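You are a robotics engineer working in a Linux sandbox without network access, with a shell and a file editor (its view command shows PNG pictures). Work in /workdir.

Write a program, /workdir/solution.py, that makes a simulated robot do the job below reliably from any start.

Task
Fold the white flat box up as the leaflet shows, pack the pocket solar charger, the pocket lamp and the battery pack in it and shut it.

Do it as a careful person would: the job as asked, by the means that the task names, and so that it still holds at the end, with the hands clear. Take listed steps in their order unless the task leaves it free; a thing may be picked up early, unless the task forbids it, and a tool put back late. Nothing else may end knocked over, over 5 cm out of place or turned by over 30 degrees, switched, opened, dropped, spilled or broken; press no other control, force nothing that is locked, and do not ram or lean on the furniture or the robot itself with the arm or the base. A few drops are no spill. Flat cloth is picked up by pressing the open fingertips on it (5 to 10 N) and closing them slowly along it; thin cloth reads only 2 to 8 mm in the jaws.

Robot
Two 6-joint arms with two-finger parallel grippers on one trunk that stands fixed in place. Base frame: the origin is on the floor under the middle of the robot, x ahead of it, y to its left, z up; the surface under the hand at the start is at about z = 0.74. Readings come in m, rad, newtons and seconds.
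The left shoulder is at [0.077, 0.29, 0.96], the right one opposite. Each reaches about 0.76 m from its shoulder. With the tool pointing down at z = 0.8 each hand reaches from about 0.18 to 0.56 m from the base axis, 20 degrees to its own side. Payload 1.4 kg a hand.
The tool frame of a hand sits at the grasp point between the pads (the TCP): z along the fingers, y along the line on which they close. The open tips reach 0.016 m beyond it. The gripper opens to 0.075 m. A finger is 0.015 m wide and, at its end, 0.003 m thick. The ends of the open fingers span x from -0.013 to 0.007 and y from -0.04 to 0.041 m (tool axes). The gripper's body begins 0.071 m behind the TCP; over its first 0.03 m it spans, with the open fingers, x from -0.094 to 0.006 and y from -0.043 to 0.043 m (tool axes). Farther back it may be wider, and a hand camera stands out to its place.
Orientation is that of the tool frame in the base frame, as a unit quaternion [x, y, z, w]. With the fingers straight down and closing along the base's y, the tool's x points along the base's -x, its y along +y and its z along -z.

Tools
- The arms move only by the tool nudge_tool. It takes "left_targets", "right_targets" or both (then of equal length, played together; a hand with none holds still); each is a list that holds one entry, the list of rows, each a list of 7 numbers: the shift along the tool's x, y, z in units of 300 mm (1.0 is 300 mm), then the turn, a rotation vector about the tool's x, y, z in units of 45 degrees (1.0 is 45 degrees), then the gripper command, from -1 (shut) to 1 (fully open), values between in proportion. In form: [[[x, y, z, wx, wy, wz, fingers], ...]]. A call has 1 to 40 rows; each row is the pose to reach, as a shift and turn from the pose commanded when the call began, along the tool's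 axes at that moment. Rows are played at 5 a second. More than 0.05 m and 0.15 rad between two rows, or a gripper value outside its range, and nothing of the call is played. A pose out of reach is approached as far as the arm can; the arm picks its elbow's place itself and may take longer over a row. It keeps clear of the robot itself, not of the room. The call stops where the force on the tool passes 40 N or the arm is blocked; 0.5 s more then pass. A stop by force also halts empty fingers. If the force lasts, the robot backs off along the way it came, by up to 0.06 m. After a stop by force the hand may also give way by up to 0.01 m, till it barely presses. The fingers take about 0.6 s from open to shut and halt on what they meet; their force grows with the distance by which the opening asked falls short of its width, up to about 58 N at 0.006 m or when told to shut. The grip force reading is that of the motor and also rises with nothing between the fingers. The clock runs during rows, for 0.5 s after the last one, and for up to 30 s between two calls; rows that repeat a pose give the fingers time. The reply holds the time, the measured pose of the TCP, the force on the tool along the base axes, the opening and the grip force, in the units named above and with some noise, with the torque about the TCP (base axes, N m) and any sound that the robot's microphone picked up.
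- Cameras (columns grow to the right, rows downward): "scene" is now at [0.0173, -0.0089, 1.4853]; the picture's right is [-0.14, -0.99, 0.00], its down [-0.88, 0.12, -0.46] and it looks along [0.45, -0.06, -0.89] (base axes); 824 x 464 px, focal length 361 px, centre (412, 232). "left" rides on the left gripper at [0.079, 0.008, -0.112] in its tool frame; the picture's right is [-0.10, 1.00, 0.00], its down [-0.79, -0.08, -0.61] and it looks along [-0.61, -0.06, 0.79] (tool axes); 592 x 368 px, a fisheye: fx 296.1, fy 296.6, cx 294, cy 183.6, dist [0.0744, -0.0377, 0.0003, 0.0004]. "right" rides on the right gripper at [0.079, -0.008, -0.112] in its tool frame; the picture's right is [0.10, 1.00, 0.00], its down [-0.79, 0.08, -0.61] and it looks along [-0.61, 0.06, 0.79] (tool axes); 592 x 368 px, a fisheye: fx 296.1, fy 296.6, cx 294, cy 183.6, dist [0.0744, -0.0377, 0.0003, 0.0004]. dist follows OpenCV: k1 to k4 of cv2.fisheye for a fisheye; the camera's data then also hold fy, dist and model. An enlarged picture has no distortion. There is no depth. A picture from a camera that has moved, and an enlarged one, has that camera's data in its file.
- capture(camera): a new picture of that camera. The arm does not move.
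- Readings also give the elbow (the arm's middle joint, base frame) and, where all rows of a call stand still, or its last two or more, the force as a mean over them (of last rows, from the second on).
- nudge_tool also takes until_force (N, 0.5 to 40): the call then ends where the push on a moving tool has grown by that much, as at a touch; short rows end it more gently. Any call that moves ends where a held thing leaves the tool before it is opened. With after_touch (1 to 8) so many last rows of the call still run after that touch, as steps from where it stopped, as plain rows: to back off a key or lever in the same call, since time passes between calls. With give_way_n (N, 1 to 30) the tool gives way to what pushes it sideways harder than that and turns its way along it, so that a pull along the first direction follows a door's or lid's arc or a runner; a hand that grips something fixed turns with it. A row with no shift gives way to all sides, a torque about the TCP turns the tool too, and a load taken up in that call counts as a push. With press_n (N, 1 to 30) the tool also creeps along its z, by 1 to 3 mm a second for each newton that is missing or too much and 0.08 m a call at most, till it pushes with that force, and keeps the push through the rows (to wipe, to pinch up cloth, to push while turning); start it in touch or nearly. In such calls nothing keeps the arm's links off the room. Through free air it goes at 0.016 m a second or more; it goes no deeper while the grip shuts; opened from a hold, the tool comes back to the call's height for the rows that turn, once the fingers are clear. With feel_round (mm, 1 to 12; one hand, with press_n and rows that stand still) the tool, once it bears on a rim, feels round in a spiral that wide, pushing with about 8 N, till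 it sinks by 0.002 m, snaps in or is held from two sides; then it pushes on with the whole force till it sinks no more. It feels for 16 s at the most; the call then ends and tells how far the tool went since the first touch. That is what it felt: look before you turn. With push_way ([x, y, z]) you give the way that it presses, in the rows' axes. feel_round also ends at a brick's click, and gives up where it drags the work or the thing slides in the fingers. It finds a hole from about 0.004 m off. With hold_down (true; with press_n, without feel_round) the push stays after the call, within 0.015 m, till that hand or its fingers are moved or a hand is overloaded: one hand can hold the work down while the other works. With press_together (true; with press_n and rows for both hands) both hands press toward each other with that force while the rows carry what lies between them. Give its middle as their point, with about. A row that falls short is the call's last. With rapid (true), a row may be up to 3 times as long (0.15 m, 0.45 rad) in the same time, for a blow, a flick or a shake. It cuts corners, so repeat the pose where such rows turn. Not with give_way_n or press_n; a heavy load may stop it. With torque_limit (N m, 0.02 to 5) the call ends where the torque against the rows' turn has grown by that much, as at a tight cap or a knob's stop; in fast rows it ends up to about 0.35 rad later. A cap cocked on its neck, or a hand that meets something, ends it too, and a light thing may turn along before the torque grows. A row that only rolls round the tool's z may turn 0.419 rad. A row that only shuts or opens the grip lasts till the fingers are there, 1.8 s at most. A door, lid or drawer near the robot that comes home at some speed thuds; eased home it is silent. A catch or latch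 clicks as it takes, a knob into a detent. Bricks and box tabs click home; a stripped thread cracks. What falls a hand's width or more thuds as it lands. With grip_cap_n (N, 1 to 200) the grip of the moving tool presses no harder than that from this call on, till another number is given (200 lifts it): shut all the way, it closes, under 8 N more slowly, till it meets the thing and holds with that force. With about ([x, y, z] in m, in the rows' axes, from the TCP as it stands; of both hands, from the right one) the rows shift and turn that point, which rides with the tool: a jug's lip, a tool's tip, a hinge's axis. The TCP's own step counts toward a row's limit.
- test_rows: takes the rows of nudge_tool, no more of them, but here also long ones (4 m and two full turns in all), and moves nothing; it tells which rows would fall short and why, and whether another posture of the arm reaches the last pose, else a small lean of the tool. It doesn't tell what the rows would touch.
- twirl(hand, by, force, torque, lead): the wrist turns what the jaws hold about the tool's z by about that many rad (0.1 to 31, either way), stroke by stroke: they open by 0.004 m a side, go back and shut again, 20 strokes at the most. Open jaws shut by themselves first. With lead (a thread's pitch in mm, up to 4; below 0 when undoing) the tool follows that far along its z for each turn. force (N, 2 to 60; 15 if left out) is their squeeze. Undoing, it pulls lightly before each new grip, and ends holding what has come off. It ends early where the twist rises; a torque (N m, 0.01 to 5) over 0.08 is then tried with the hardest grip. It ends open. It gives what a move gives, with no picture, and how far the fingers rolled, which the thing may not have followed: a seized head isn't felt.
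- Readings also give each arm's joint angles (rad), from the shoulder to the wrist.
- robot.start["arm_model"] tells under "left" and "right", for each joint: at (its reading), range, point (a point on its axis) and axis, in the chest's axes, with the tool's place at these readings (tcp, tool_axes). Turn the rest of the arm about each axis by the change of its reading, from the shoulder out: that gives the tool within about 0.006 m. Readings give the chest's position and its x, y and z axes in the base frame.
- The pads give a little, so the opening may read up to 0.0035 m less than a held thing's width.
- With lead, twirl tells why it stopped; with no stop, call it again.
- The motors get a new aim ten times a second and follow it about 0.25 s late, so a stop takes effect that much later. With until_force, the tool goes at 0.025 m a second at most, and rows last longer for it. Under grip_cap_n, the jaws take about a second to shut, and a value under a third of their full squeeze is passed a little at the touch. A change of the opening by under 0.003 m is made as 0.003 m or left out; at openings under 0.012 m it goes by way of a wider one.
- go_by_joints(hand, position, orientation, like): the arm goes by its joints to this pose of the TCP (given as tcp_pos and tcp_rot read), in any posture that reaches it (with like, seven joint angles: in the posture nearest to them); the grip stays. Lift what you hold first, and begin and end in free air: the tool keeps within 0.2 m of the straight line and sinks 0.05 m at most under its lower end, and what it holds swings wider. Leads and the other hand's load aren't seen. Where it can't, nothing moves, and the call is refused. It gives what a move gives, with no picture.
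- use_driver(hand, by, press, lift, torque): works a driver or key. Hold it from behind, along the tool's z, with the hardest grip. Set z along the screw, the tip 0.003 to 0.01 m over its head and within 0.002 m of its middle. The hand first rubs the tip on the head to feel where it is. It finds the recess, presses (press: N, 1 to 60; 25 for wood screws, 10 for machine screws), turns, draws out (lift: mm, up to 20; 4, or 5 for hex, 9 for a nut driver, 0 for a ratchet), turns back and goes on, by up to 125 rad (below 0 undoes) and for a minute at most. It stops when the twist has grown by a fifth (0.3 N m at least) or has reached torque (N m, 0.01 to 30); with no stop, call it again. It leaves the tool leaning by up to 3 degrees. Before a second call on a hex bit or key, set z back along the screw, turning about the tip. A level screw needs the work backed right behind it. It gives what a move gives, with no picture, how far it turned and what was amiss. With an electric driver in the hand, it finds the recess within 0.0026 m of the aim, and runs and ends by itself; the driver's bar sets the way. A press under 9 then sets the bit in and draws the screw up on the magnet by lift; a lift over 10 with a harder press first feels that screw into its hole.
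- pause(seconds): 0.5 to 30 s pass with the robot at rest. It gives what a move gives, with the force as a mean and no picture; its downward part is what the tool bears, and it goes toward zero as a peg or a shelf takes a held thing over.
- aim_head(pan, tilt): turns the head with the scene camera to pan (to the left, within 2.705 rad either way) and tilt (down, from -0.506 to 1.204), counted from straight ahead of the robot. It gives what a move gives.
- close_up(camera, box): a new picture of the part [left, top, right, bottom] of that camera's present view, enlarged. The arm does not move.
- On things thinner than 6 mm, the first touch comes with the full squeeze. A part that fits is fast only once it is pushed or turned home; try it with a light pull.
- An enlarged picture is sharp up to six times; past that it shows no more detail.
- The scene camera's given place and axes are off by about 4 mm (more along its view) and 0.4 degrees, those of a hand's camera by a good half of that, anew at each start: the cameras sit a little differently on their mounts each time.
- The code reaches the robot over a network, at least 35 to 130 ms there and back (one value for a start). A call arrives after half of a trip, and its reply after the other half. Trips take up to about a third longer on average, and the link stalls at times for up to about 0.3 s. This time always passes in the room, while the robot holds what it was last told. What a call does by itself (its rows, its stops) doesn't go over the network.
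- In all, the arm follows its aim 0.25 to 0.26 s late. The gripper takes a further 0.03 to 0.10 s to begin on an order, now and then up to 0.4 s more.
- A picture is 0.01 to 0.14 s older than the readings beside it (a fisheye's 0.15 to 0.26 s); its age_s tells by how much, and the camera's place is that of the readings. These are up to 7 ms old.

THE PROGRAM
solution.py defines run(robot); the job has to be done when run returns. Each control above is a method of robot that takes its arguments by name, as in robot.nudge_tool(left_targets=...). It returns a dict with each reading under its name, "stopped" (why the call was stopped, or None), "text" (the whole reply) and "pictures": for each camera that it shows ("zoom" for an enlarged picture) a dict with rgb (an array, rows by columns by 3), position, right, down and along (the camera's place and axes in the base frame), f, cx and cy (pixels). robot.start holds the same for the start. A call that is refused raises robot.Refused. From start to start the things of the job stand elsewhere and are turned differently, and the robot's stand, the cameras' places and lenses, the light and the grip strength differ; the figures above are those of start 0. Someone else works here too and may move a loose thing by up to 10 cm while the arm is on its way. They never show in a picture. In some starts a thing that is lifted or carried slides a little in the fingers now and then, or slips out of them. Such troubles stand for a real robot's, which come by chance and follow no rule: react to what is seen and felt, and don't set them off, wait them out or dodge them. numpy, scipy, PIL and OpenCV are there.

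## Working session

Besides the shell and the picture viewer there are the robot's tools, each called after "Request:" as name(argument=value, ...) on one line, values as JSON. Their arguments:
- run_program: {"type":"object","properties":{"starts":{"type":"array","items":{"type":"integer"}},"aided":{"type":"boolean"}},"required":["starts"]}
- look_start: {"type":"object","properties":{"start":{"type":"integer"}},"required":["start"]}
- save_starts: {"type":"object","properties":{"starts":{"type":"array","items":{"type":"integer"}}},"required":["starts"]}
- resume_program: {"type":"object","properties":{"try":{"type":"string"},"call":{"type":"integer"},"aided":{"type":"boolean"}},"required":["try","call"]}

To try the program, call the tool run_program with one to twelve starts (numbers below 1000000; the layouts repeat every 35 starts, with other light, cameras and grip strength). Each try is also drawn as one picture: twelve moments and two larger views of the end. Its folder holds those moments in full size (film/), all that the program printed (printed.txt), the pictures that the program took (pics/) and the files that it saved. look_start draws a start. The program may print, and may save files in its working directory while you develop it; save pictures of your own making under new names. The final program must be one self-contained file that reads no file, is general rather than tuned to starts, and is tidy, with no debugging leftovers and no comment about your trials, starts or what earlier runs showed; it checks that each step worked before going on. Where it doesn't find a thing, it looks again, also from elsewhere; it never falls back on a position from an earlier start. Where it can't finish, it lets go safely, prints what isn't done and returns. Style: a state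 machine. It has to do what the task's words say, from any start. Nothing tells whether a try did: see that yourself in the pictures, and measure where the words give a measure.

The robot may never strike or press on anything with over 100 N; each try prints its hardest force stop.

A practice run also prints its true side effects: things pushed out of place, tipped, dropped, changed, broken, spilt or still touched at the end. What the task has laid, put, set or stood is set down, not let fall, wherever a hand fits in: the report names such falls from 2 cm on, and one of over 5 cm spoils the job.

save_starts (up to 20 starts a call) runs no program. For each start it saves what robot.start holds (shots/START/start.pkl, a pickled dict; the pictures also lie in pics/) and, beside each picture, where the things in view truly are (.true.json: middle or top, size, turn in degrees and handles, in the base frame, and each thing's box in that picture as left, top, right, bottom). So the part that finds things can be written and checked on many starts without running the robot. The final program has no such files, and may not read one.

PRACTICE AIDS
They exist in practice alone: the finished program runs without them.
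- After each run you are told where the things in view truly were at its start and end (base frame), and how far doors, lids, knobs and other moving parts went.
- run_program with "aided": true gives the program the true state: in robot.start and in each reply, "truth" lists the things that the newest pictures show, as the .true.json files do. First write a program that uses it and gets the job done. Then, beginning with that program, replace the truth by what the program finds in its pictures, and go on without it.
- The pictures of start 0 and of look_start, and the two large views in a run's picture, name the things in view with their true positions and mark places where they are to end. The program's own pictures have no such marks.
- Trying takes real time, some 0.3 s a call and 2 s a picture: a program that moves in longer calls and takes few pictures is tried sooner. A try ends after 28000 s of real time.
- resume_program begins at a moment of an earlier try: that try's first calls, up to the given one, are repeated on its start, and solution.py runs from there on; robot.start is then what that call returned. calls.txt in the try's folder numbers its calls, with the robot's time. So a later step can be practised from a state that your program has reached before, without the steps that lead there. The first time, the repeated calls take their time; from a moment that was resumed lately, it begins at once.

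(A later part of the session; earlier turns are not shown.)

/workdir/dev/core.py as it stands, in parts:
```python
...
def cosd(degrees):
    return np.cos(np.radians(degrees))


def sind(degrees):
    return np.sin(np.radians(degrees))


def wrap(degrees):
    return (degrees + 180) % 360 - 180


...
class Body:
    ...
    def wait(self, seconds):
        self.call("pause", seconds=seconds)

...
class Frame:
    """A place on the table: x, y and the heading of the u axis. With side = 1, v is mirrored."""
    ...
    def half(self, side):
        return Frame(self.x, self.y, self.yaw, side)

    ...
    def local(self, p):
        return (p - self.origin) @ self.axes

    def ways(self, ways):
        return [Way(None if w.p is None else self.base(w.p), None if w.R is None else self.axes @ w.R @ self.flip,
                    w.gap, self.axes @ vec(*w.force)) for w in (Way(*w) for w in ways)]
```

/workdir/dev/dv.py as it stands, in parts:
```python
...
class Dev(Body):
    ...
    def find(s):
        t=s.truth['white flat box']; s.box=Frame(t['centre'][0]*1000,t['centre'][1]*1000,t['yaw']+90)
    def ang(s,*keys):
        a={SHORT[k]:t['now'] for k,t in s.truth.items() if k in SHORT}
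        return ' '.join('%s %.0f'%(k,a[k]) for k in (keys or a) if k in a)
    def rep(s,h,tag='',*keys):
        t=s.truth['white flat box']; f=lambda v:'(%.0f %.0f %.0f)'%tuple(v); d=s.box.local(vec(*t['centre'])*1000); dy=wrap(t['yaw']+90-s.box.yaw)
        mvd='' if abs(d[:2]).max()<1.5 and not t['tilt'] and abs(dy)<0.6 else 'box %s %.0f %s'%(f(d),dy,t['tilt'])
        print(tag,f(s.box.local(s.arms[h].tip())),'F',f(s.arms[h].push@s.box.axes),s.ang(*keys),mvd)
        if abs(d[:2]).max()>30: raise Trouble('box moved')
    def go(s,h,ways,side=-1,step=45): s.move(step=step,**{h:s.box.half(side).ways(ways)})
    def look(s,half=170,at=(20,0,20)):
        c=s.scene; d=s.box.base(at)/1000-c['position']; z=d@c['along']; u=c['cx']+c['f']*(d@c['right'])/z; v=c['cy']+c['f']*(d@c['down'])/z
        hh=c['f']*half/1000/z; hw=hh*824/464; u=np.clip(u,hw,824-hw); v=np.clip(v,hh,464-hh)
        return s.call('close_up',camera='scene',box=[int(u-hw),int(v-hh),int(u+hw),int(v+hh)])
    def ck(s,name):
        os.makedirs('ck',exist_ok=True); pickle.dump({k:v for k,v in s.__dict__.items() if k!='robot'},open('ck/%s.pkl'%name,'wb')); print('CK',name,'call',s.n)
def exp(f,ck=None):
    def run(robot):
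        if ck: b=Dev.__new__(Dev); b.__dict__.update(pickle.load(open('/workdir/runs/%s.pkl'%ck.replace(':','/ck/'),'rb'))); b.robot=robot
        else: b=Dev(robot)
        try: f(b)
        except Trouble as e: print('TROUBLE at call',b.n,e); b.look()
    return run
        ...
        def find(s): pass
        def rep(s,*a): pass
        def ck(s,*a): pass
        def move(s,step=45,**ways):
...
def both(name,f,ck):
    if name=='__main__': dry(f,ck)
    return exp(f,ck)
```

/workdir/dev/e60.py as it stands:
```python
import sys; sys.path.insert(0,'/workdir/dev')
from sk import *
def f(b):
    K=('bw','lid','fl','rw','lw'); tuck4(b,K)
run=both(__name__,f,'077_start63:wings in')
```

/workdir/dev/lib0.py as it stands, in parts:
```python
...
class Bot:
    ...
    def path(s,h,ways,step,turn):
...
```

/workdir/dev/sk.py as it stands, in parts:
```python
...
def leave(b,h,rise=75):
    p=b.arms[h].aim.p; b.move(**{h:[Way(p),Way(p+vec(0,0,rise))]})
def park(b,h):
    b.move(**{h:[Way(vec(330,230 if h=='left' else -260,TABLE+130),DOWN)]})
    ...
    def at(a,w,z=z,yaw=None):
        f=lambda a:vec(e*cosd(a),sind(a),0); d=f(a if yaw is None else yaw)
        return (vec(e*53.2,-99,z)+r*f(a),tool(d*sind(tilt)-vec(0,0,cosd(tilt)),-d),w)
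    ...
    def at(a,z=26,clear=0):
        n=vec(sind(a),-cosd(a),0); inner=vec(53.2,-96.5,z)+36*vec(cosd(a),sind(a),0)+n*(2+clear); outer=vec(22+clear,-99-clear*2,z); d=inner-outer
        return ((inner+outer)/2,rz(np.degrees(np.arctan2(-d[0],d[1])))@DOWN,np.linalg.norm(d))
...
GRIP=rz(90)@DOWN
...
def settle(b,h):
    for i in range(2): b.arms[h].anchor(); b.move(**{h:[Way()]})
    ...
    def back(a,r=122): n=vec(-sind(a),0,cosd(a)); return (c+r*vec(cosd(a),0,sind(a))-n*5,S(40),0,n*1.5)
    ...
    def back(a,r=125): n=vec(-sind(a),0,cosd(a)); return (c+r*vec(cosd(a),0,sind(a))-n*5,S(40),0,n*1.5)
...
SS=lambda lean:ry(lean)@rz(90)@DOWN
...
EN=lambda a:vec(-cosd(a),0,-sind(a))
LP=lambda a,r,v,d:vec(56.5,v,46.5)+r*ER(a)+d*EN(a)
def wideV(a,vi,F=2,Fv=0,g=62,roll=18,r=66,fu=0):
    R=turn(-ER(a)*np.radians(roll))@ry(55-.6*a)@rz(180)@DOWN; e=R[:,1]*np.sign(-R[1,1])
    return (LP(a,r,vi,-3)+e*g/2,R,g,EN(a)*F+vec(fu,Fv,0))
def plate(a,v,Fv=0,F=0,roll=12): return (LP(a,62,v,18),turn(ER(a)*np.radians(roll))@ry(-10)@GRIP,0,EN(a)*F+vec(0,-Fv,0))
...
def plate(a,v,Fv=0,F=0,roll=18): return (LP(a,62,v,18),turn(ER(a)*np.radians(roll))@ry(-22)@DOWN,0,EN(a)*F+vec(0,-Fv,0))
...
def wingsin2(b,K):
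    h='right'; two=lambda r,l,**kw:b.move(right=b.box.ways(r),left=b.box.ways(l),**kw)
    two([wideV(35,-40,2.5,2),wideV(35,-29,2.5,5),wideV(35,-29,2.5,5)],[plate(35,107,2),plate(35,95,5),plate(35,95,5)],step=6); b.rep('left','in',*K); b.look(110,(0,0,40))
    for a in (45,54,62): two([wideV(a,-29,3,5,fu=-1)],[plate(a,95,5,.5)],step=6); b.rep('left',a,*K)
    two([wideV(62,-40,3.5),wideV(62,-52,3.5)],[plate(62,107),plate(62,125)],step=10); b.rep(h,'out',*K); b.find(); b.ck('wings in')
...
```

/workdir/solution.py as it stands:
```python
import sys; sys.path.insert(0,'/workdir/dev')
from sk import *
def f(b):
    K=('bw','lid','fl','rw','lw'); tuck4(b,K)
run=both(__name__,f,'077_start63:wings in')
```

```bash
cd /workdir; cat >> dev/sk.py <<'EOF'
def tuck4(b,K,s=29):
    h='right'; R=ry(-42)@rz(90)@DOWN; d=lambda a:vec(cosd(a),0,sind(a))
    def flap(a,th,F,off=3,s=s): n=d(a+th+180); return (vec(56.5,10,46.5)+103*d(a+90)+s*d(a+90+th)-n*off,R,0,n*F)
    b.go('left',[((-60,130,120),),((-110,20,110),R,0),flap(59,50,0,20,24)])
    for th,F,r in ((62,0,24),(80,2,27),(95,3,s),(110,3.5,s)): b.move(left=b.box.ways([flap(59,th,F,s=r)]),right=b.box.ways([wideV(61,-52,3.5,fu=-F/3)]),step=5); b.rep('left',th,*K)
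    for a,r in ((68,s),(73,26),(78,20)):
        b.move(step=5,right=b.box.ways([wideV(a,-52,5,fu=-2)]),left=b.box.ways([flap(a-2,108,3.5,s=r)])); b.rep('left',a,*K)
    b.go('left',[((-80,10,64),)]); b.rep('left','away',*K); b.ck('tucked')
    for a,F in ((85,5),(90,8)): b.go(h,[wideV(a,-52,F)],step=10); b.rep(h,'F%d'%F,*K)
    b.go(h,[wideV(90,-52,0),((0,-85,120),)],step=15); b.rep(h,'off',*K); leave(b,'left'); park(b,'left'); b.wait(10); b.look(110,(0,0,40)); print(b.ang()); b.ck('shut')
EOF
python3 dev/e60.py | grep '!'
```

```text
  ! call 318 arms 29
  ! call 319 arms 21
  ! call 320 arms 12
  ! call 321 arms 7
  ! call 322 arms 5
  ! call 323 arms 4
  ! call 326 right margin 61 x 172 [258.   -2.6 761.9] [-65.6  33.3 112.   27.   80.2  37.4]
  ! call 327 right margin 46 x 174 [275.5  -0.1 865.4] [-64.6  20.  105.9  41.7  77.5  38.6]
```

Request:
resume_program(try="077_start63", call=315, aided=true)

```text
start 63: the program ran to its end; ended at 684 s after 16 calls; force stops 0; side effects: none; picture: runs/080_start63/film.png
truly, at the start (base frame, m): white flat box middle [0.378, -0.088, 0.741], turned -90.0 degrees; pocket solar charger middle [0.356, 0.105, 0.748], turned 56.0 degrees; white flat box inside top [0.38, -0.088, 0.743], turned -90.0 degrees; pocket lamp middle [0.453, 0.107, 0.749], turned -126.0 degrees; battery pack middle [0.548, 0.113, 0.749], turned -26.0 degrees; white flat box front wall middle [0.299, -0.088, 0.741], turned to -0.0 degrees (shut 90.0, open 0.0); white flat box wall top middle [0.273, -0.088, 0.741], turned to -0.0 degrees (shut 90.0, open 0.0); white flat box inner wall middle [0.248, -0.088, 0.741], turned to -0.0 degrees (shut 90.0, open 0.0); white flat box right front ear middle [0.297,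 -0.207, 0.741], turned to -0.0 degrees (shut 90.0, open 0.0); white flat box right side middle [0.378, -0.207, 0.741], turned to 0.0 degrees (shut 90.0, open 0.0); white flat box left front ear middle [0.297, 0.031, 0.741], turned to -0.0 degrees (shut 90.0, open 0.0); white flat box back wall middle [0.458, -0.088, 0.741], turned to -0.0 degrees (shut 90.0, open 0.0); white flat box left side middle [0.378, 0.031, 0.741], turned to 0.0 degrees (shut 90.0, open 0.0); white flat box right back ear middle [0.457, -0.207, 0.741], turned to 0.0 degrees (shut 90.0, open 0.0); white flat box left back ear middle [0.457, 0.031, 0.741], turned to 0.0 degrees (shut 90.0, open 0.0); white flat box lid middle [0.532, -0.088, 0.741], turned to -0.0 degrees (shut 90.0, open 0.0)
truly, at the end (base frame, m): white flat box middle [0.361, 0.015, 0.741], turned -168.0 degrees; pocket solar charger middle [0.314, -0.006, 0.751], turned 12.0 degrees; white flat box inside top [0.362, 0.013, 0.743], turned -168.0 degrees; pocket lamp middle [0.368, 0.004, 0.752], turned -168.0 degrees; battery pack middle [0.414, 0.017, 0.752], turned -169.0 degrees; white flat box right lid wing middle [0.272, -0.008, 0.789], turned to 89.1 degrees (shut 90.0, open 0.0); white flat box right side middle [0.267, -0.005, 0.764], turned to 91.4 degrees (shut 90.0, open 0.0); white flat box lid middle [0.364, 0.003, 0.804], turned to 75.4 degrees (shut 90.0, open 0.0); white flat box lid flap middle [0.352, 0.057, 0.804], turned to 89.4 degrees (shut 90.0, open 0.0); white flat box right back ear middle [0.303, -0.052, 0.763], turned to 89.3 degrees (shut 90.0, open 0.0); white flat box wall top middle [0.35, 0.067, 0.787], turned to 86.8 degrees (shut 90.0, open 0.0); white flat box inner wall middle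 [0.351, 0.064, 0.765], turned to 92.3 degrees (shut 90.0, open 0.0); white flat box front wall middle [0.349, 0.071, 0.764], turned to 89.3 degrees (shut 90.0, open 0.0); white flat box back wall middle [0.374, -0.042, 0.764], turned to 84.8 degrees (shut 90.0, open 0.0); white flat box left lid wing middle [0.452, 0.03, 0.789], turned to 88.8 degrees (shut 90.0, open 0.0); white flat box left back ear middle [0.441, -0.022, 0.763], turned to 89.3 degrees (shut 90.0, open 0.0)
truly, parts that move: white flat box front wall turns from 90 (shut) to 0 (open) degrees: -0 at the start, -0 to 89.4 on the way, 89.3 at the end; white flat box wall top turns from 90 (shut) to 0 (open) degrees: -0 at the start, -0 to 86.8 on the way, 86.8 at the end; white flat box inner wall turns from 90 (shut) to 0 (open) degrees: -0 at the start, -0 to 92.3 on the way, 92.3 at the end; white flat box right front ear turns from 90 (shut) to 0 (open) degrees: -0 at the start, -0 to -0 on the way, -0 at the end; white flat box right side turns from 90 (shut) to 0 (open) degrees: 0 at the start, 0 to 91.5 on the way, 91.4 at the end; white flat box left front ear turns from 90 (shut) to 0 (open) degrees: -0 at the start, -0 to -0 on the way, -0 at the end; white flat box back wall turns from 90 (shut) to 0 (open) degrees: -0 at the start, -0 to 90.6 on the way, 84.8 at the end; white flat box left side turns from 90 (shut) to 0 (open) degrees: 0 at the start, 0 to 91.3 on the way, 91.2 at the end
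62 (-54 11 89) F (1 0 -1) bw 91 lid 58 fl 56 rw 89 lw 89 
80 (-51 11 81) F (1 -0 -2) bw 91 lid 59 fl 73 rw 89 lw 89 
95 (-47 11 76) F (3 0 -2) bw 90 lid 61 fl 86 rw 89 lw 89 
110 (-40 11 73) F (5 -1 -2) bw 86 lid 66 fl 95 rw 89 lw 89 
68 (-43 13 61) F (4 -0 -2) bw 85 lid 75 fl 90 rw 89 lw 89 
73 (-45 11 57) F (4 -1 -2) bw 85 lid 75 fl 90 rw 89 lw 89 
78 (-46 10 55) F (6 0 -2) bw 85 lid 75 fl 90 rw 89 lw 89 
away (-82 10 63) F (0 1 1) bw 85 lid 75 fl 90 rw 89 lw 89 
CK tucked call 324
F5 (-9 -80 59) F (-2 6 -12) bw 85 lid 76 fl 89 rw 89 lw 89 
F8 (-8 -80 58) F (-2 6 -18) bw 85 lid 76 fl 89 rw 89 lw 89 
off (2 -85 118) F (0 0 2) bw 85 lid 75 fl 89 rw 89 lw 89 
fw 89 wt 87 iw 92 rfe 90 rs 91 lfe 90 bw 85 ls 91 rbe 92 lbe 89 lid 75 rw 89 lw 89 fl 89
CK shut call 331
```

```bash
cd /workdir; cat >> dev/sk.py <<'EOF'
def liftlid3(b,K,top=140):
    h='right'; c=vec(56.5,0,1.5); p=vec(-53,76,30); G=rx(-13)@GRIP; up=-G[:,2]
    q=lambda a0:vec(204.6+17*cosd(a0),0,1.5+17*sind(a0)); w=lambda a,g,a0,F=0:(c+ry(-a)@(q(a0)-c),SS(90-a0-a*.6),g,ry(-a)@vec(0,0,1.2*(a>0)-F))
    a0=57; b.go(h,[(q(a0)+vec(0,0,40)+45*vec(cosd(a0),0,sind(a0)),SS(90-a0),36),(q(a0)+32*vec(cosd(a0),0,sind(a0)),)]); settle(b,h); b.go(h,[w(0,36,a0),w(0,0,a0),(),(),()])
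    b.go(h,[w(0,0,a,2) for a in (75,90,105,120,top,top)]); b.wait(2); b.rep(h,'top',*K); a0=80; b.go(h,[w(0,0,a,1) for a in (120,100,a0)]); b.rep(h,'rest',*K); b.find()
    b.go('left',[(p+up*70,G,28),(p+up*30,)]); settle(b,'left'); b.go('left',[(p,),(p,None,0),(),(),(),(p,G,0,(0,0,-8))]); b.rep('left','w%.1f'%b.arms['left'].width,'wt')
    b.go(h,[w(a,0,a0) for a in (12,24,36,50,50,50,50,36,24,24)]+[w(24,36,a0)]*3+[(w(24,36,a0)[0]+vec(0,0,45),),((250,0,130),SS(30),0),((245,0,25),SS(40)),((175,0,20),)],step=30); b.rep(h,'under',*K)
    b.go(h,[back(a,v=-25) for a in (15,30,45,60,75,90)]+[(LP(a,66,-35,-3),SS(40),0,EN(a)*2) for a in (12,25)],step=20); b.rep(h,'up',*K); b.find()
    b.go(h,[wideV(35,-52,2.5,g=g) for g in (0,20,40,62)],step=20); b.rep(h,'V',*K)
    b.go('left',[(p,),(None,None,28),(),(),(p+up*40,),((-50,135,110),plate(35,0)[1],0),plate(35,125)]); settle(b,'left'); b.rep('left','by',*K); b.find(); b.ck('by')
def tuck4(b,K,s=24):
    h='right'; R=ry(-48)@rz(90)@DOWN; d=lambda a:vec(cosd(a),0,sind(a))
    def flap(a,th,F,off=3,s=s): n=d(a+th+180); return (vec(56.5,25,46.5)+103*d(a+90)+s*d(a+90+th)-n*off,R,0,n*F)
    b.go('left',[((-60,130,120),),((-110,25,110),R,0),flap(59,72,0,20,24)])
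    for th,F in ((80,0),(95,1.5),(110,2.5),(118,3)): b.move(left=b.box.ways([flap(59,th,F)]),right=b.box.ways([wideV(61,-52,3.5,fu=-F/3)]),step=5); b.rep('left',th,*K)
    for a,r in ((68,s),(73,s),(78,20)):
        b.move(step=5,right=b.box.ways([wideV(a,-52,5,fu=-2)]),left=b.box.ways([flap(a-2,115,3,s=r)])); b.rep('left',a,*K)
    b.go('left',[((-80,25,64),)]); b.rep('left','away',*K); b.ck('tucked')
    for a,F in ((85,5),(90,8)): b.go(h,[wideV(a,-52,F)],step=10); b.rep(h,'F%d'%F,*K)
    b.go(h,[wideV(90,-52,0),((0,-85,120),)],step=15); b.rep(h,'off',*K); leave(b,'left'); park(b,'left'); b.wait(10); b.look(110,(0,0,40)); print(b.ang()); b.ck('shut')
EOF
cat > dev/e61.py <<'EOF'
import sys; sys.path.insert(0,'/workdir/dev')
from sk import *
def f(b):
    K=('bw','lid','fl'); liftlid3(b,K); wingsin2(b,K); tuck4(b,K)
run=both(__name__,f,'075_start63:packed')
EOF
python3 dev/e61.py | grep '!'; cp dev/e61.py solution.py
```

```text
  ! call 321 arms 28
  ! call 322 arms 22
  ! call 323 arms 20
  ! call 324 arms 18
  ! call 327 right margin 61 x 175 [260.8  -8.3 762. ] [-64.8  32.4 113.5  26.1  80.6  39.3]
```

Request:
resume_program(try="075_start63", call=295, aided=true)

```text
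start 63: the program ran to its end; ended at 693 s after 39 calls; force stops 0; side effects: none; picture: runs/081_start63/film.png
truly, at the start (base frame, m): white flat box middle [0.378, -0.088, 0.741], turned -90.0 degrees; pocket solar charger middle [0.356, 0.105, 0.748], turned 56.0 degrees; white flat box inside top [0.38, -0.088, 0.743], turned -90.0 degrees; pocket lamp middle [0.453, 0.107, 0.749], turned -126.0 degrees; battery pack middle [0.548, 0.113, 0.749], turned -26.0 degrees; white flat box front wall middle [0.299, -0.088, 0.741], turned to -0.0 degrees (shut 90.0, open 0.0); white flat box wall top middle [0.273, -0.088, 0.741], turned to -0.0 degrees (shut 90.0, open 0.0); white flat box inner wall middle [0.248, -0.088, 0.741], turned to -0.0 degrees (shut 90.0, open 0.0); white flat box right front ear middle [0.297, -0.207, 0.741], turned to -0.0 degrees (shut 90.0, open 0.0); white flat box right side middle [0.378, -0.207, 0.741], turned to 0.0 degrees (shut 90.0, open 0.0); white flat box left front ear middle [0.297, 0.031, 0.741], turned to -0.0 degrees (shut 90.0, open 0.0); white flat box back wall middle [0.458, -0.088, 0.741], turned to -0.0 degrees (shut 90.0, open 0.0); white flat box left side middle [0.378, 0.031, 0.741], turned to 0.0 degrees (shut 90.0, open 0.0); white flat box right back ear middle [0.457, -0.207, 0.741], turned to 0.0 degrees (shut 90.0, open 0.0); white flat box left back ear middle [0.457, 0.031, 0.741], turned to 0.0 degrees (shut 90.0, open 0.0); white flat box lid middle [0.532, -0.088, 0.741], turned to -0.0 degrees (shut 90.0, open 0.0)
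truly, at the end (base frame, m): white flat box middle [0.367, 0.024, 0.741], turned -171.0 degrees; pocket solar charger middle [0.318, 0.005, 0.751], turned 9.0 degrees; white flat box inside top [0.367, 0.022, 0.743], turned -171.0 degrees; pocket lamp middle [0.373, 0.012, 0.752], turned -171.0 degrees; battery pack middle [0.419, 0.022, 0.752], turned -172.0 degrees; white flat box right lid wing middle [0.276, 0.007, 0.768], turned to 87.8 degrees (shut 90.0, open 0.0); white flat box right side middle [0.272, 0.01, 0.764], turned to 91.2 degrees (shut 90.0, open 0.0); white flat box right back ear middle [0.305, -0.039, 0.763], turned to 90.1 degrees (shut 90.0, open 0.0); white flat box lid middle [0.368, 0.019, 0.784], turned to 92.1 degrees (shut 90.0, open 0.0); white flat box wall top middle [0.359, 0.077, 0.787], turned to 87.9 degrees (shut 90.0, open 0.0); white flat box lid flap middle [0.36, 0.07, 0.764], turned to 88.2 degrees (shut 90.0, open 0.0); white flat box inner wall middle [0.359, 0.073, 0.765], turned to 91.2 degrees (shut 90.0, open 0.0); white flat box back wall middle [0.375, -0.032, 0.764], turned to 90.5 degrees (shut 90.0, open 0.0); white flat box front wall middle [0.358, 0.08, 0.764], turned to 89.3 degrees (shut 90.0, open 0.0); white flat box left back ear middle [0.445, -0.015, 0.764], turned to 97.3 degrees (shut 90.0, open 0.0); white flat box left lid wing middle [0.459, 0.035, 0.768], turned to 87.7 degrees (shut 90.0, open 0.0)
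truly, parts that move: white flat box front wall turns from 90 (shut) to 0 (open) degrees: -0 at the start, -0 to 89.9 on the way, 89.3 at the end; white flat box wall top turns from 90 (shut) to 0 (open) degrees: -0 at the start, -0 to 89 on the way, 87.9 at the end; white flat box inner wall turns from 90 (shut) to 0 (open) degrees: -0 at the start, -0 to 91.8 on the way, 91.2 at the end; white flat box right front ear turns from 90 (shut) to 0 (open) degrees: -0 at the start, -0 to -0 on the way, -0 at the end; white flat box right side turns from 90 (shut) to 0 (open) degrees: 0 at the start, 0 to 91.6 on the way, 91.2 at the end; white flat box left front ear turns from 90 (shut) to 0 (open) degrees: -0 at the start, -0 to -0 on the way, -0 at the end; white flat box back wall turns from 90 (shut) to 0 (open) degrees: -0 at the start, -0 to 90.7 on the way, 90.5 at the end; white flat box left side turns from 90 (shut) to 0 (open) degrees: 0 at the start, 0 to 90.4 on the way, 90.2 at the end
top (189 -2 13) F (-1 1 -3) bw 0 lid -0 fl 139 
rest (209 -0 21) F (-0 -3 -3) bw 0 lid -0 fl 80 
w8.6 (-53 76 33) F (-1 -3 -11) wt 89 
under (192 -3 18) F (-8 1 -2) bw 13 lid -0 fl 71 
up (33 -37 106) F (-2 0 -1) bw 91 lid 16 fl 71 box (-4 -1 2) -1 0
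V (8 -80 99) F (1 -2 -0) bw 91 lid 34 fl 71 
by (6 126 86) F (1 2 0) bw 91 lid 34 fl 71 
CK by call 312
in (4 103 89) F (0 -8 -1) bw 90 lid 32 fl 71 box (-6 9 3) -2 1
45 (-8 102 78) F (-0 -5 0) bw 91 lid 40 fl 71 box (-5 8 3) -3 1
54 (-14 102 68) F (1 -5 0) bw 91 lid 46 fl 71 box (-5 8 1) -3 0
62 (-21 101 59) F (2 -5 0) bw 91 lid 53 fl 71 box (-5 8 2) -3 0
out (-11 -74 75) F (-1 -2 -2) bw 91 lid 55 fl 71 box (-5 7 1) -3 0
CK wings in call 318
80 (-51 24 85) F (1 0 -1) bw 91 lid 57 fl 73 
95 (-47 24 80) F (1 -0 -0) bw 91 lid 58 fl 86 
110 (-41 24 77) F (3 -0 -1) bw 91 lid 58 fl 102 
118 (-37 26 78) F (4 0 0) bw 90 lid 58 fl 112 
68 (-40 25 67) F (3 0 -0) bw 91 lid 66 fl 113 
73 (-42 25 59) F (3 1 -1) bw 91 lid 70 fl 113 
78 (-43 25 55) F (1 -1 0) bw 91 lid 73 fl 113 
away (-81 23 63) F (-0 0 0) bw 91 lid 73 fl 99 
CK tucked call 327
F5 (-11 -83 43) F (-2 1 -2) bw 90 lid 82 fl 96 
F8 (-11 -84 31) F (0 -1 -3) bw 90 lid 92 fl 88 
off (2 -86 120) F (-0 -1 0) bw 90 lid 92 fl 88 
fw 89 wt 88 iw 91 rfe 90 rs 91 lfe 90 bw 90 ls 90 rbe 90 lbe 97 lid 92 rw 88 lw 88 fl 88
CK shut call 334
```

```bash
cd /workdir; ls runs/081_start63/film runs/081_start63/pics | tail -30; cat dev/model0.py | head -60
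```

```text
runs/081_start63/film:
00_618s.png
01_618s.png
02_651s.png
03_651s.png
04_651s.png
05_651s.png
06_693s.png
07_693s.png
08_693s.png
09_693s.png
10_693s.png
11_693s.png

runs/081_start63/pics:
351_zoom.json
351_zoom.png
371_zoom.json
371_zoom.png
392_zoom.json
392_zoom.png
from lib0 import *
from rect import load,project
TH=0.003
def mirror(h): return h+[(u,-v) for u,v in h[::-1]]
def flipv(p): return [(u,-v) for u,v in p[::-1]]
SIDE=[(-53.5,96.5),(-53.5,141.5),(53.5,141.5),(53.5,96.5)]
FEAR=[(-53.2,100.2),(-110.8,100.2),(-110.8,129.5),(-91.5,139.5),(-53.2,139.5)]
BEAR=[(53.2,139.5),(85.5,139.5),(105,129.5),(105,100.2),(53.2,100.2)]
WING=[(108,92),(109.5,99),(113.8,106),(122.5,114.2),(133.2,121.1),(148.2,128.7),(183,128.7),(197.5,92)]
# name: parent, pivot, axis, outline
PANELS={
 'floor':(None,(0,0),(0,0),mirror([(-56.5,96.5),(56.5,96.5)])),
 'left side':('floor',(0,96.5),(1,0),SIDE),
 'right side':('floor',(0,-96.5),(-1,0),flipv(SIDE)),
 'left front ear':('left side',(-53.2,120),(0,1),FEAR),
 'right front ear':('right side',(-53.2,-120),(0,1),flipv(FEAR)),
 'left back ear':('left side',(53.2,120),(0,-1),BEAR),
 'right back ear':('right side',(53.2,-120),(0,-1),flipv(BEAR)),
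 'front wall':('floor',(-56.5,0),(0,1),mirror([(-101.5,97.8),(-61.5,97.8),(-56.5,96.5)])),
 'wall top':('front wall',(-101.5,0),(0,1),mirror([(-108.4,93.2),(-101.5,93.2)])),
 'inner wall':('wall top',(-108.4,0),(0,1),mirror([(-150.3,35.5),(-153.3,37.8),(-153.3,68.6),(-150.3,71),(-150.3,90.5),(-108.4,93.2)])),
 'back wall':('floor',(56.5,0),(0,-1),mirror([(56.5,96.1),(101.5,96.1)])),
 'lid':('back wall',(101.5,0),(0,-1),mirror([(101.5,92),(204.6,92)])),
 'left lid wing':('lid',(153,92),(1,0),WING),
 'right lid wing':('lid',(153,-92),(-1,0),flipv(WING)),
 'lid flap':('lid',(204.6,0),(0,-1),mirror([(204.6,87),(241.5,75.2)])),
}
SLOTS=[[(-51.5,34.8),(-46.8,34.8),(-46.8,71.4),(-51.5,71.4)]]; SLOTS.append(flipv(SLOTS[0]))
def flatmask(S,us,vs):
    m=np.zeros((len(us),len(vs)),np.uint8)
    f=lambda p:np.round(A([[(v/1000-vs[0])/S,(u/1000-us[0])/S] for u,v in p])*16).astype(np.int32)
    for n,p in PANELS.items(): cv2.fillPoly(m,[f(p[3])],1,shift=4)
    for p in SLOTS: cv2.fillPoly(m,[f(p)],0,shift=4)
    return m
def outline(ds=4):
    S=0.0002; us=np.arange(-0.17,0.26,S); vs=np.arange(-0.16,0.16,S); m=flatmask(S,us,vs)
    P=[];N=[]
    for poly in [p[3] for p in PANELS.values()]+SLOTS:
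        poly=A(poly,float)
        for a,b in zip(poly,np.roll(poly,-1,0)):
            L=np.linalg.norm(b-a); n=int(L/ds)
            if L<5.5: continue
            t=(b-a)/L; nn=A([t[1],-t[0]])
            for k in range(n):
                p=a+(b-a)*(k+0.5)/n
                g=lambda q:m[int(round((q[0]/1000-us[0])/S)),int(round((q[1]/1000-vs[0])/S))]
                for sg in (1,-1):
                    if g(p-sg*nn*1) and not any(g(p+sg*nn*d) for d in (0.8,2,3,4.2)): P.append(p); N.append(sg*nn)
    P=A(P)/1000; return np.c_[P,np.full(len(P),TH)],np.c_[A(N),np.zeros(len(N))]
OP,ON=outline()
def moved(c,x):
    d=dict(c); R=rotv(x[3:]); d['position']=c['position']+x[:3]
    for k in ('right','down','along'): d[k]=R@c[k]
    return d
def camR(c): return np.c_[c['right'],c['down'],c['along']]
def bil(g,uv): 
    uv=(uv-0.5).astype(np.float32); return cv2.remap(g,uv[...,0],uv[...,1],cv2.INTER_LINEAR,borderMode=cv2.BORDER_REPLICATE)
def edges(g,uv,nrm,rng,thr,mask=None):
    ts=np.arange(-rng-2,rng+2.01,0.5); pr=bil(g,uv[:,None]+nrm[:,None]*ts[None,:,None])
    d=pr[:,:-4]-pr[:,4:]; d=d*(pr[:,:-4]>thr*0.9); tt=ts[2:-2]
```

View /workdir/runs/081_start63/film.png

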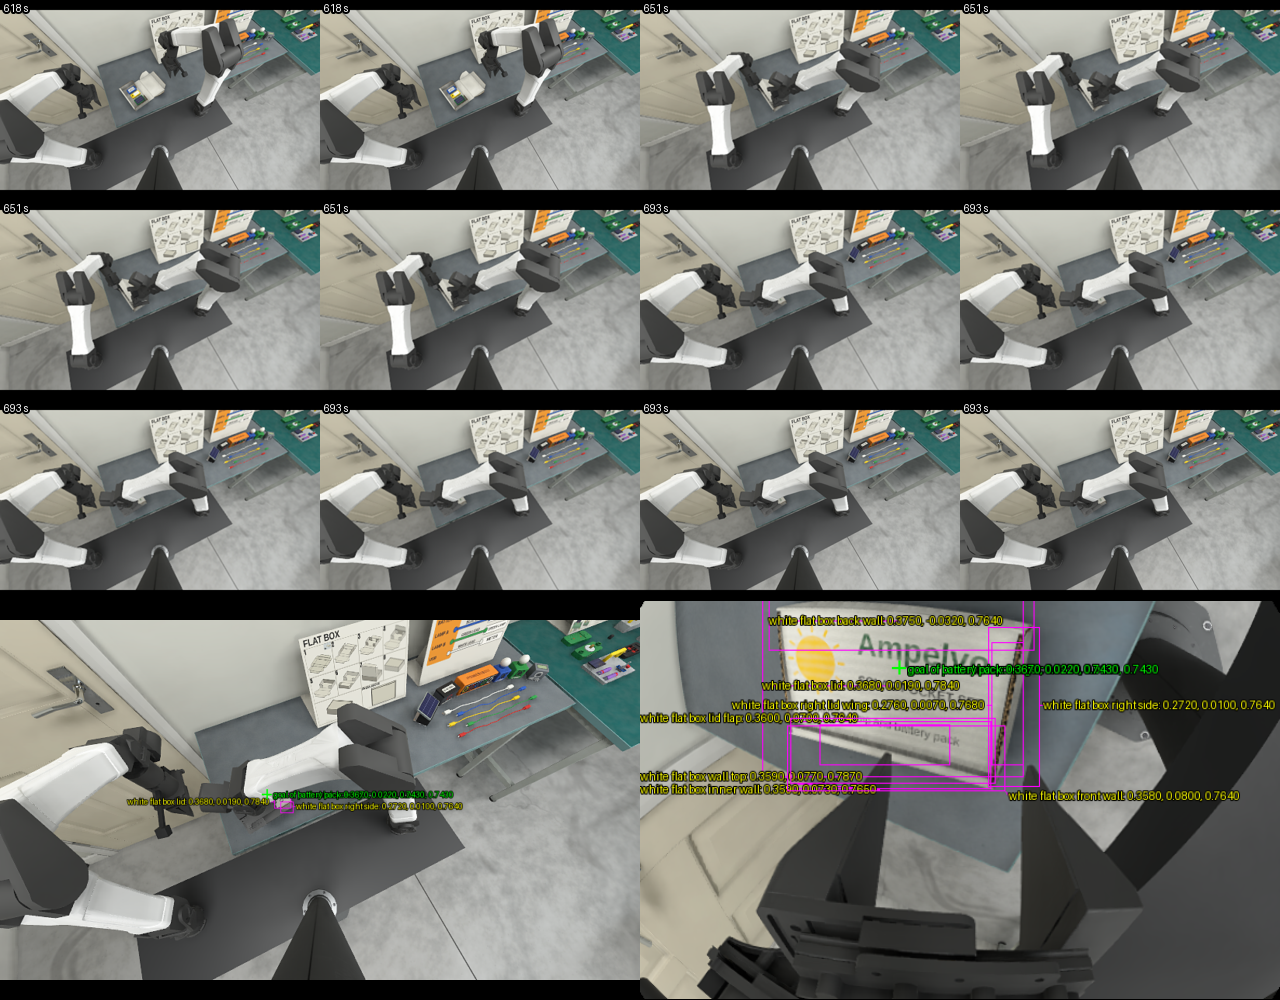

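```bash
cd /workdir; cat >> dev/sk.py <<'EOF'
def eargrip(b,h,s,tilt=10,F=5,u=74,G=52,dv=0,dyaw=0):
    go=lambda w,**kw:b.go(h,w,s,**kw); R=rz(dyaw)@ry(-tilt)@DOWN; at=lambda v,z:vec(u,v+dv-G/2-1.3,z)
    go([(at(-92,80),R,G),(at(-92,15),)]); settle(b,h)
    go([(at(-92,4),),(at(-92,2),None,None,(0,0,-F))],step=4); b.rep(h,'on')
    for v in (-95,-98,-101,-104): go([(at(v,1),None,None,(0,-1,-F))],step=1.5); b.rep(h,v,'rbe')
    go([(at(-98,0),None,None,(0,0,-3)),((u,-119.8,0),None,36,(0,0,-2)),(None,None,35,(0,0,-1)),(),()]); b.rep(h,'w%.1f'%b.arms[h].width,'rbe','rs')
    return vec(u,-119.8,1.5),R
def drag(b,h,s,p,R,to):
    F=b.box; n=int(max(abs(wrap(to[2]-F.yaw))/5,np.hypot(to[0]-F.x,to[1]-F.y)/12,2)); W=[]
    for t in np.arange(1,n+1)/n: W+=Frame(F.x+t*(to[0]-F.x),F.y+t*(to[1]-F.y),F.yaw+t*wrap(to[2]-F.yaw),s).ways([(p,R,None,(0,0,-1))])
    b.move(**{h:W}); b.box=Frame(*to); b.rep(h,'w%.1f'%b.arms[h].width,'rbe','rs','rfe')
EOF
cat > dev/e62.py <<'EOF'
import sys; sys.path.insert(0,'/workdir/dev')
from sk import *
def f(b):
    b.ck('zero')
    for dv,dyaw,to in ((0,0,(350,-110,-30)),(3,3,(380,-100,-5)),(-3,-3,(340,-110,-50))):
        p,R=eargrip(b,'right',-1,dv=dv,dyaw=dyaw); drag(b,'right',-1,p,R,to); b.go('right',[(p-vec(0,0,1),None,41),(),(),(p+vec(0,0,40),)]); b.rep('right','off','rbe','rs'); b.look(); b.find()
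run=exp(f)
EOF
cp dev/e62.py solution.py
```

```text
(no output)
```

Request:
run_program(starts=[63], aided=true)

```text
start 63: the program ran to its end; ended at 12 s after 11 calls; force stops 0; side effects: pk box right side is still touched; picture: runs/082_start63/film.png
truly, at the start (base frame, m): white flat box middle [0.378, -0.088, 0.741], turned -90.0 degrees; pocket solar charger middle [0.356, 0.105, 0.748], turned 56.0 degrees; white flat box inside top [0.38, -0.088, 0.743], turned -90.0 degrees; pocket lamp middle [0.453, 0.107, 0.749], turned -126.0 degrees; battery pack middle [0.548, 0.113, 0.749], turned -26.0 degrees; white flat box front wall middle [0.299, -0.088, 0.741], turned to -0.0 degrees (shut 90.0, open 0.0); white flat box wall top middle [0.273, -0.088, 0.741], turned to -0.0 degrees (shut 90.0, open 0.0); white flat box inner wall middle [0.248, -0.088, 0.741], turned to -0.0 degrees (shut 90.0, open 0.0); white flat box right front ear middle [0.297, -0.207, 0.741], turned to -0.0 degrees (shut 90.0, open 0.0); white flat box right side middle [0.378, -0.207, 0.741], turned to 0.0 degrees (shut 90.0, open 0.0); white flat box left front ear middle [0.297, 0.031, 0.741], turned to -0.0 degrees (shut 90.0, open 0.0); white flat box back wall middle [0.458, -0.088, 0.741], turned to -0.0 degrees (shut 90.0, open 0.0); white flat box left side middle [0.378, 0.031, 0.741], turned to 0.0 degrees (shut 90.0, open 0.0); white flat box right back ear middle [0.457, -0.207, 0.741], turned to 0.0 degrees (shut 90.0, open 0.0); white flat box left back ear middle [0.457, 0.031, 0.741], turned to 0.0 degrees (shut 90.0, open 0.0); white flat box lid middle [0.532, -0.088, 0.741], turned to -0.0 degrees (shut 90.0, open 0.0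)
truly, at the end (base frame, m): white flat box middle [0.374, -0.087, 0.742], turned -92.0 degrees; pocket solar charger middle [0.356, 0.105, 0.748], turned 56.0 degrees; white flat box inside top [0.376, -0.087, 0.743], turned -92.0 degrees; pocket lamp middle [0.453, 0.107, 0.749], turned -126.0 degrees; battery pack middle [0.548, 0.113, 0.749], turned -26.0 degrees; white flat box right side middle [0.371, -0.206, 0.742], turned to -0.0 degrees (shut 90.0, open 0.0); white flat box right front ear middle [0.289, -0.203, 0.742], turned to 0.1 degrees (shut 90.0, open 0.0); white flat box right back ear middle [0.449, -0.208, 0.742], turned to 0.1 degrees (shut 90.0, open 0.0); white flat box front wall middle [0.295, -0.084, 0.742], turned to 0.0 degrees (shut 90.0, open 0.0); white flat box right lid wing middle [0.527, -0.199, 0.742], turned to 0.0 degrees (shut 90.0, open 0.0); white flat box wall top middle [0.269, -0.084, 0.742], turned to 0.0 degrees (shut 90.0, open 0.0); white flat box back wall middle [0.453, -0.089, 0.742], turned to 0.0 degrees (shut 90.0, open 0.0); white flat box inner wall middle [0.244, -0.083, 0.742], turned to -0.0 degrees (shut 90.0, open 0.0); white flat box lid middle [0.527, -0.091, 0.742], turned to -0.0 degrees (shut 90.0, open 0.0); white flat box left side middle [0.377, 0.033, 0.742], turned to 0.0 degrees (shut 90.0, open 0.0); white flat box lid flap middle [0.597, -0.093, 0.742], turned to -0.0 degrees (shut 90.0, open 0.0)
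truly, parts that move: white flat box front wall turns from 90 (shut) to 0 (open) degrees: -0 at the start, -0 to -0 on the way, 0 at the end; white flat box wall top turns from 90 (shut) to 0 (open) degrees: -0 at the start, -0 to -0 on the way, 0 at the end; white flat box inner wall turns from 90 (shut) to 0 (open) degrees: -0 at the start, -0 to -0 on the way, -0 at the end; white flat box right front ear turns from 90 (shut) to 0 (open) degrees: -0 at the start, -0 to 0.1 on the way, 0.1 at the end; white flat box right side turns from 90 (shut) to 0 (open) degrees: 0 at the start, 0 to 0.2 on the way, -0 at the end; white flat box left front ear turns from 90 (shut) to 0 (open) degrees: -0 at the start, -0 to -0 on the way, -0 at the end; white flat box back wall turns from 90 (shut) to 0 (open) degrees: -0 at the start, -0 to -0 on the way, 0 at the end; white flat box left side turns from 90 (shut) to 0 (open) degrees: 0 at the start, 0 to 0 on the way, 0 at the end
CK zero call 0
on (72 -119 1) F (-0 -0 -6) fw -0 wt -0 iw -0 rfe -0 rs 0 lfe -0 bw 0 ls 0 rbe 0 lbe 0 lid -0 rw 0 fl -0 
-95 (73 -122 1) F (2 -2 -6) rbe 0 
-98 (73 -122 1) F (-0 -2 -7) rbe 0 
-101 (73 -122 1) F (-1 -3 -4) rbe 0 
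-104 (73 -123 1) F (-1 -3 -5) rbe 0 
w34.6 (75 -118 2) F (-0 0 -0) rbe -0 rs 0 box (0 3 2) 0 0
w34.6 (79 -116 2) F (-1 -1 0) rbe 0 rs -0 rfe 0 box (9 32 2) 28 0
TROUBLE at call 10 box moved
```

```bash
cd /workdir; cat >> dev/sk.py <<'EOF'
def eargrip(b,h,s,tilt=10,F=3,u=74,G=52,dv=0,dyaw=0):
    go=lambda w,**kw:b.go(h,w,s,**kw); R=rz(dyaw)@ry(-tilt)@DOWN; at=lambda v,z:vec(u,v+dv-G/2-1.3,z)
    go([(at(-92,80),R,G),(at(-92,15),)]); settle(b,h)
    go([(at(-92,4),),(at(-92,2),None,None,(0,0,-F))],step=4); b.rep(h,'on','rbe')
    for v in (-95,-98,-101,-104,-107): go([(at(v,1),None,None,(0,-1.5,-F))],step=1.5); b.rep(h,v,'rbe')
    c=b.box.half(s).local(b.arms[h].tip())[1]+G/2-19.6
    go([((u,c,0),None,42,(0,0,-2)),(None,None,33,(0,0,-2)),(),()]); b.rep(h,'w%.1f'%b.arms[h].width,'rbe','rs'); b.find()
    return vec(u,-119.8,1.5),R
EOF
```

```text
(no output)
```

Request:
run_program(starts=[63], aided=true)

```text
start 63: the program ran to its end; ended at 42 s after 39 calls; force stops 0; side effects: none; picture: runs/083_start63/film.png
truly, at the start (base frame, m): white flat box middle [0.378, -0.088, 0.741], turned -90.0 degrees; pocket solar charger middle [0.356, 0.105, 0.748], turned 56.0 degrees; white flat box inside top [0.38, -0.088, 0.743], turned -90.0 degrees; pocket lamp middle [0.453, 0.107, 0.749], turned -126.0 degrees; battery pack middle [0.548, 0.113, 0.749], turned -26.0 degrees; white flat box front wall middle [0.299, -0.088, 0.741], turned to -0.0 degrees (shut 90.0, open 0.0); white flat box wall top middle [0.273, -0.088, 0.741], turned to -0.0 degrees (shut 90.0, open 0.0); white flat box inner wall middle [0.248, -0.088, 0.741], turned to -0.0 degrees (shut 90.0, open 0.0); white flat box right front ear middle [0.297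, -0.207, 0.741], turned to -0.0 degrees (shut 90.0, open 0.0); white flat box right side middle [0.378, -0.207, 0.741], turned to 0.0 degrees (shut 90.0, open 0.0); white flat box left front ear middle [0.297, 0.031, 0.741], turned to -0.0 degrees (shut 90.0, open 0.0); white flat box back wall middle [0.458, -0.088, 0.741], turned to -0.0 degrees (shut 90.0, open 0.0); white flat box left side middle [0.378, 0.031, 0.741], turned to 0.0 degrees (shut 90.0, open 0.0); white flat box right back ear middle [0.457, -0.207, 0.741], turned to 0.0 degrees (shut 90.0, open 0.0); white flat box left back ear middle [0.457, 0.031, 0.741], turned to 0.0 degrees (shut 90.0, open 0.0); white flat box lid middle [0.532, -0.088, 0.741], turned to -0.0 degrees (shut 90.0, open 0.0)
truly, at the end (base frame, m): white flat box middle [0.344, -0.109, 0.742], turned -142.0 degrees; pocket solar charger middle [0.356, 0.105, 0.748], turned 56.0 degrees; white flat box inside top [0.345, -0.111, 0.743], turned -142.0 degrees; pocket lamp middle [0.453, 0.107, 0.749], turned -126.0 degrees; battery pack middle [0.548, 0.113, 0.749], turned -26.0 degrees; white flat box right back ear middle [0.299, -0.245, 0.742], turned to 0.4 degrees (shut 90.0, open 0.0); white flat box right side middle [0.25, -0.183, 0.742], turned to -0.1 degrees (shut 90.0, open 0.0); white flat box right lid wing middle [0.355, -0.299, 0.742], turned to 0.1 degrees (shut 90.0, open 0.0); white flat box back wall middle [0.393, -0.172, 0.742], turned to -0.2 degrees (shut 90.0, open 0.0); white flat box lid middle [0.438, -0.23, 0.742], turned to 0.2 degrees (shut 90.0, open 0.0); white flat box right front ear middle [0.199, -0.119, 0.742], turned to 0.1 degrees (shut 90.0, open 0.0); white flat box front wall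 middle [0.295, -0.047, 0.742], turned to 0.1 degrees (shut 90.0, open 0.0); white flat box lid flap middle [0.481, -0.285, 0.742], turned to 0.0 degrees (shut 90.0, open 0.0); white flat box wall top middle [0.279, -0.027, 0.742], turned to 0.0 degrees (shut 90.0, open 0.0); white flat box inner wall middle [0.263, -0.007, 0.742], turned to 0.0 degrees (shut 90.0, open 0.0); white flat box left back ear middle [0.486, -0.098, 0.742], turned to 0.1 degrees (shut 90.0, open 0.0)
truly, parts that move: white flat box front wall turns from 90 (shut) to 0 (open) degrees: -0 at the start, -0 to 0.1 on the way, 0.1 at the end; white flat box wall top turns from 90 (shut) to 0 (open) degrees: -0 at the start, -0 to -0 on the way, 0 at the end; white flat box inner wall turns from 90 (shut) to 0 (open) degrees: -0 at the start, -0 to -0 on the way, 0 at the end; white flat box right front ear turns from 90 (shut) to 0 (open) degrees: -0 at the start, -0 to 0.2 on the way, 0.1 at the end; white flat box right side turns from 90 (shut) to 0 (open) degrees: 0 at the start, -0.2 to 0.8 on the way, -0.1 at the end; white flat box left front ear turns from 90 (shut) to 0 (open) degrees: -0 at the start, -0 to -0 on the way, -0 at the end; white flat box back wall turns from 90 (shut) to 0 (open) degrees: -0 at the start, -0.5 to -0 on the way, -0.2 at the end; white flat box left side turns from 90 (shut) to 0 (open) degrees: 0 at the start, 0 to 0 on the way, 0 at the end
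CK zero call 0
on (72 -120 1) F (-2 -1 -4) rbe 0 
-95 (72 -122 1) F (1 -2 -5) rbe 0 
-98 (72 -122 1) F (-1 -2 -5) rbe 0 
-101 (72 -122 1) F (1 -2 -3) rbe 0 
-104 (73 -125 1) F (-0 -2 -3) rbe 0 
-107 (72 -134 -1) F (-0 -2 -4) rbe -0 box (0 -5 1) -1 0
w38.2 (72 -127 -1) F (1 -0 -0) rbe 0 rs 1 box (2 -7 2) -1 0
w38.2 (72 -119 -0) F (-0 -1 -0) rbe 0 rs 1 rfe 0 
off (74 -118 44) F (-0 0 0) rbe -0 rs 1 
on (72 -118 1) F (0 1 -4) rbe 0 
-95 (73 -120 0) F (-0 -4 -5) rbe 0 
-98 (73 -121 0) F (-1 -4 -2) rbe 0 
-101 (73 -123 0) F (-0 -1 -1) rbe 0 
-104 (73 -125 1) F (-0 -2 -2) rbe 0 
-107 (72 -134 -1) F (-1 -1 0) rbe -0 box (-0 -6 1) -1 0
w38.2 (73 -127 0) F (0 1 -0) rbe 0 rs 0 box (-3 -10 2) 1 0
w38.2 (67 -125 -1) F (2 1 0) rbe 0 rs 1 rfe 0 box (-9 -7 2) 1 0
off (72 -122 40) F (-0 1 1) rbe 0 rs 1 box (-8 -7 2) 2 0
on (72 -123 1) F (-1 1 -4) rbe 0 
-95 (73 -125 1) F (0 -1 -4) rbe 0 
-98 (73 -126 1) F (-0 -1 -4) rbe 0 
-101 (73 -127 1) F (-1 -3 -4) rbe 0 
-104 (73 -128 1) F (0 -1 -2) rbe 0 
-107 (71 -138 -1) F (-0 -2 -1) rbe -0 box (-1 -8 1) -2 0
w38.2 (71 -130 -0) F (0 0 1) rbe 0 rs 1 box (1 -8 2) -3 0
w38.2 (72 -121 3) F (-0 -2 0) rbe 0 rs -0 rfe 0 box (2 1 4) -2 1
off (72 -119 45) F (-1 -1 0) rbe 0 rs -0 box (2 4 2) -2 0
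```

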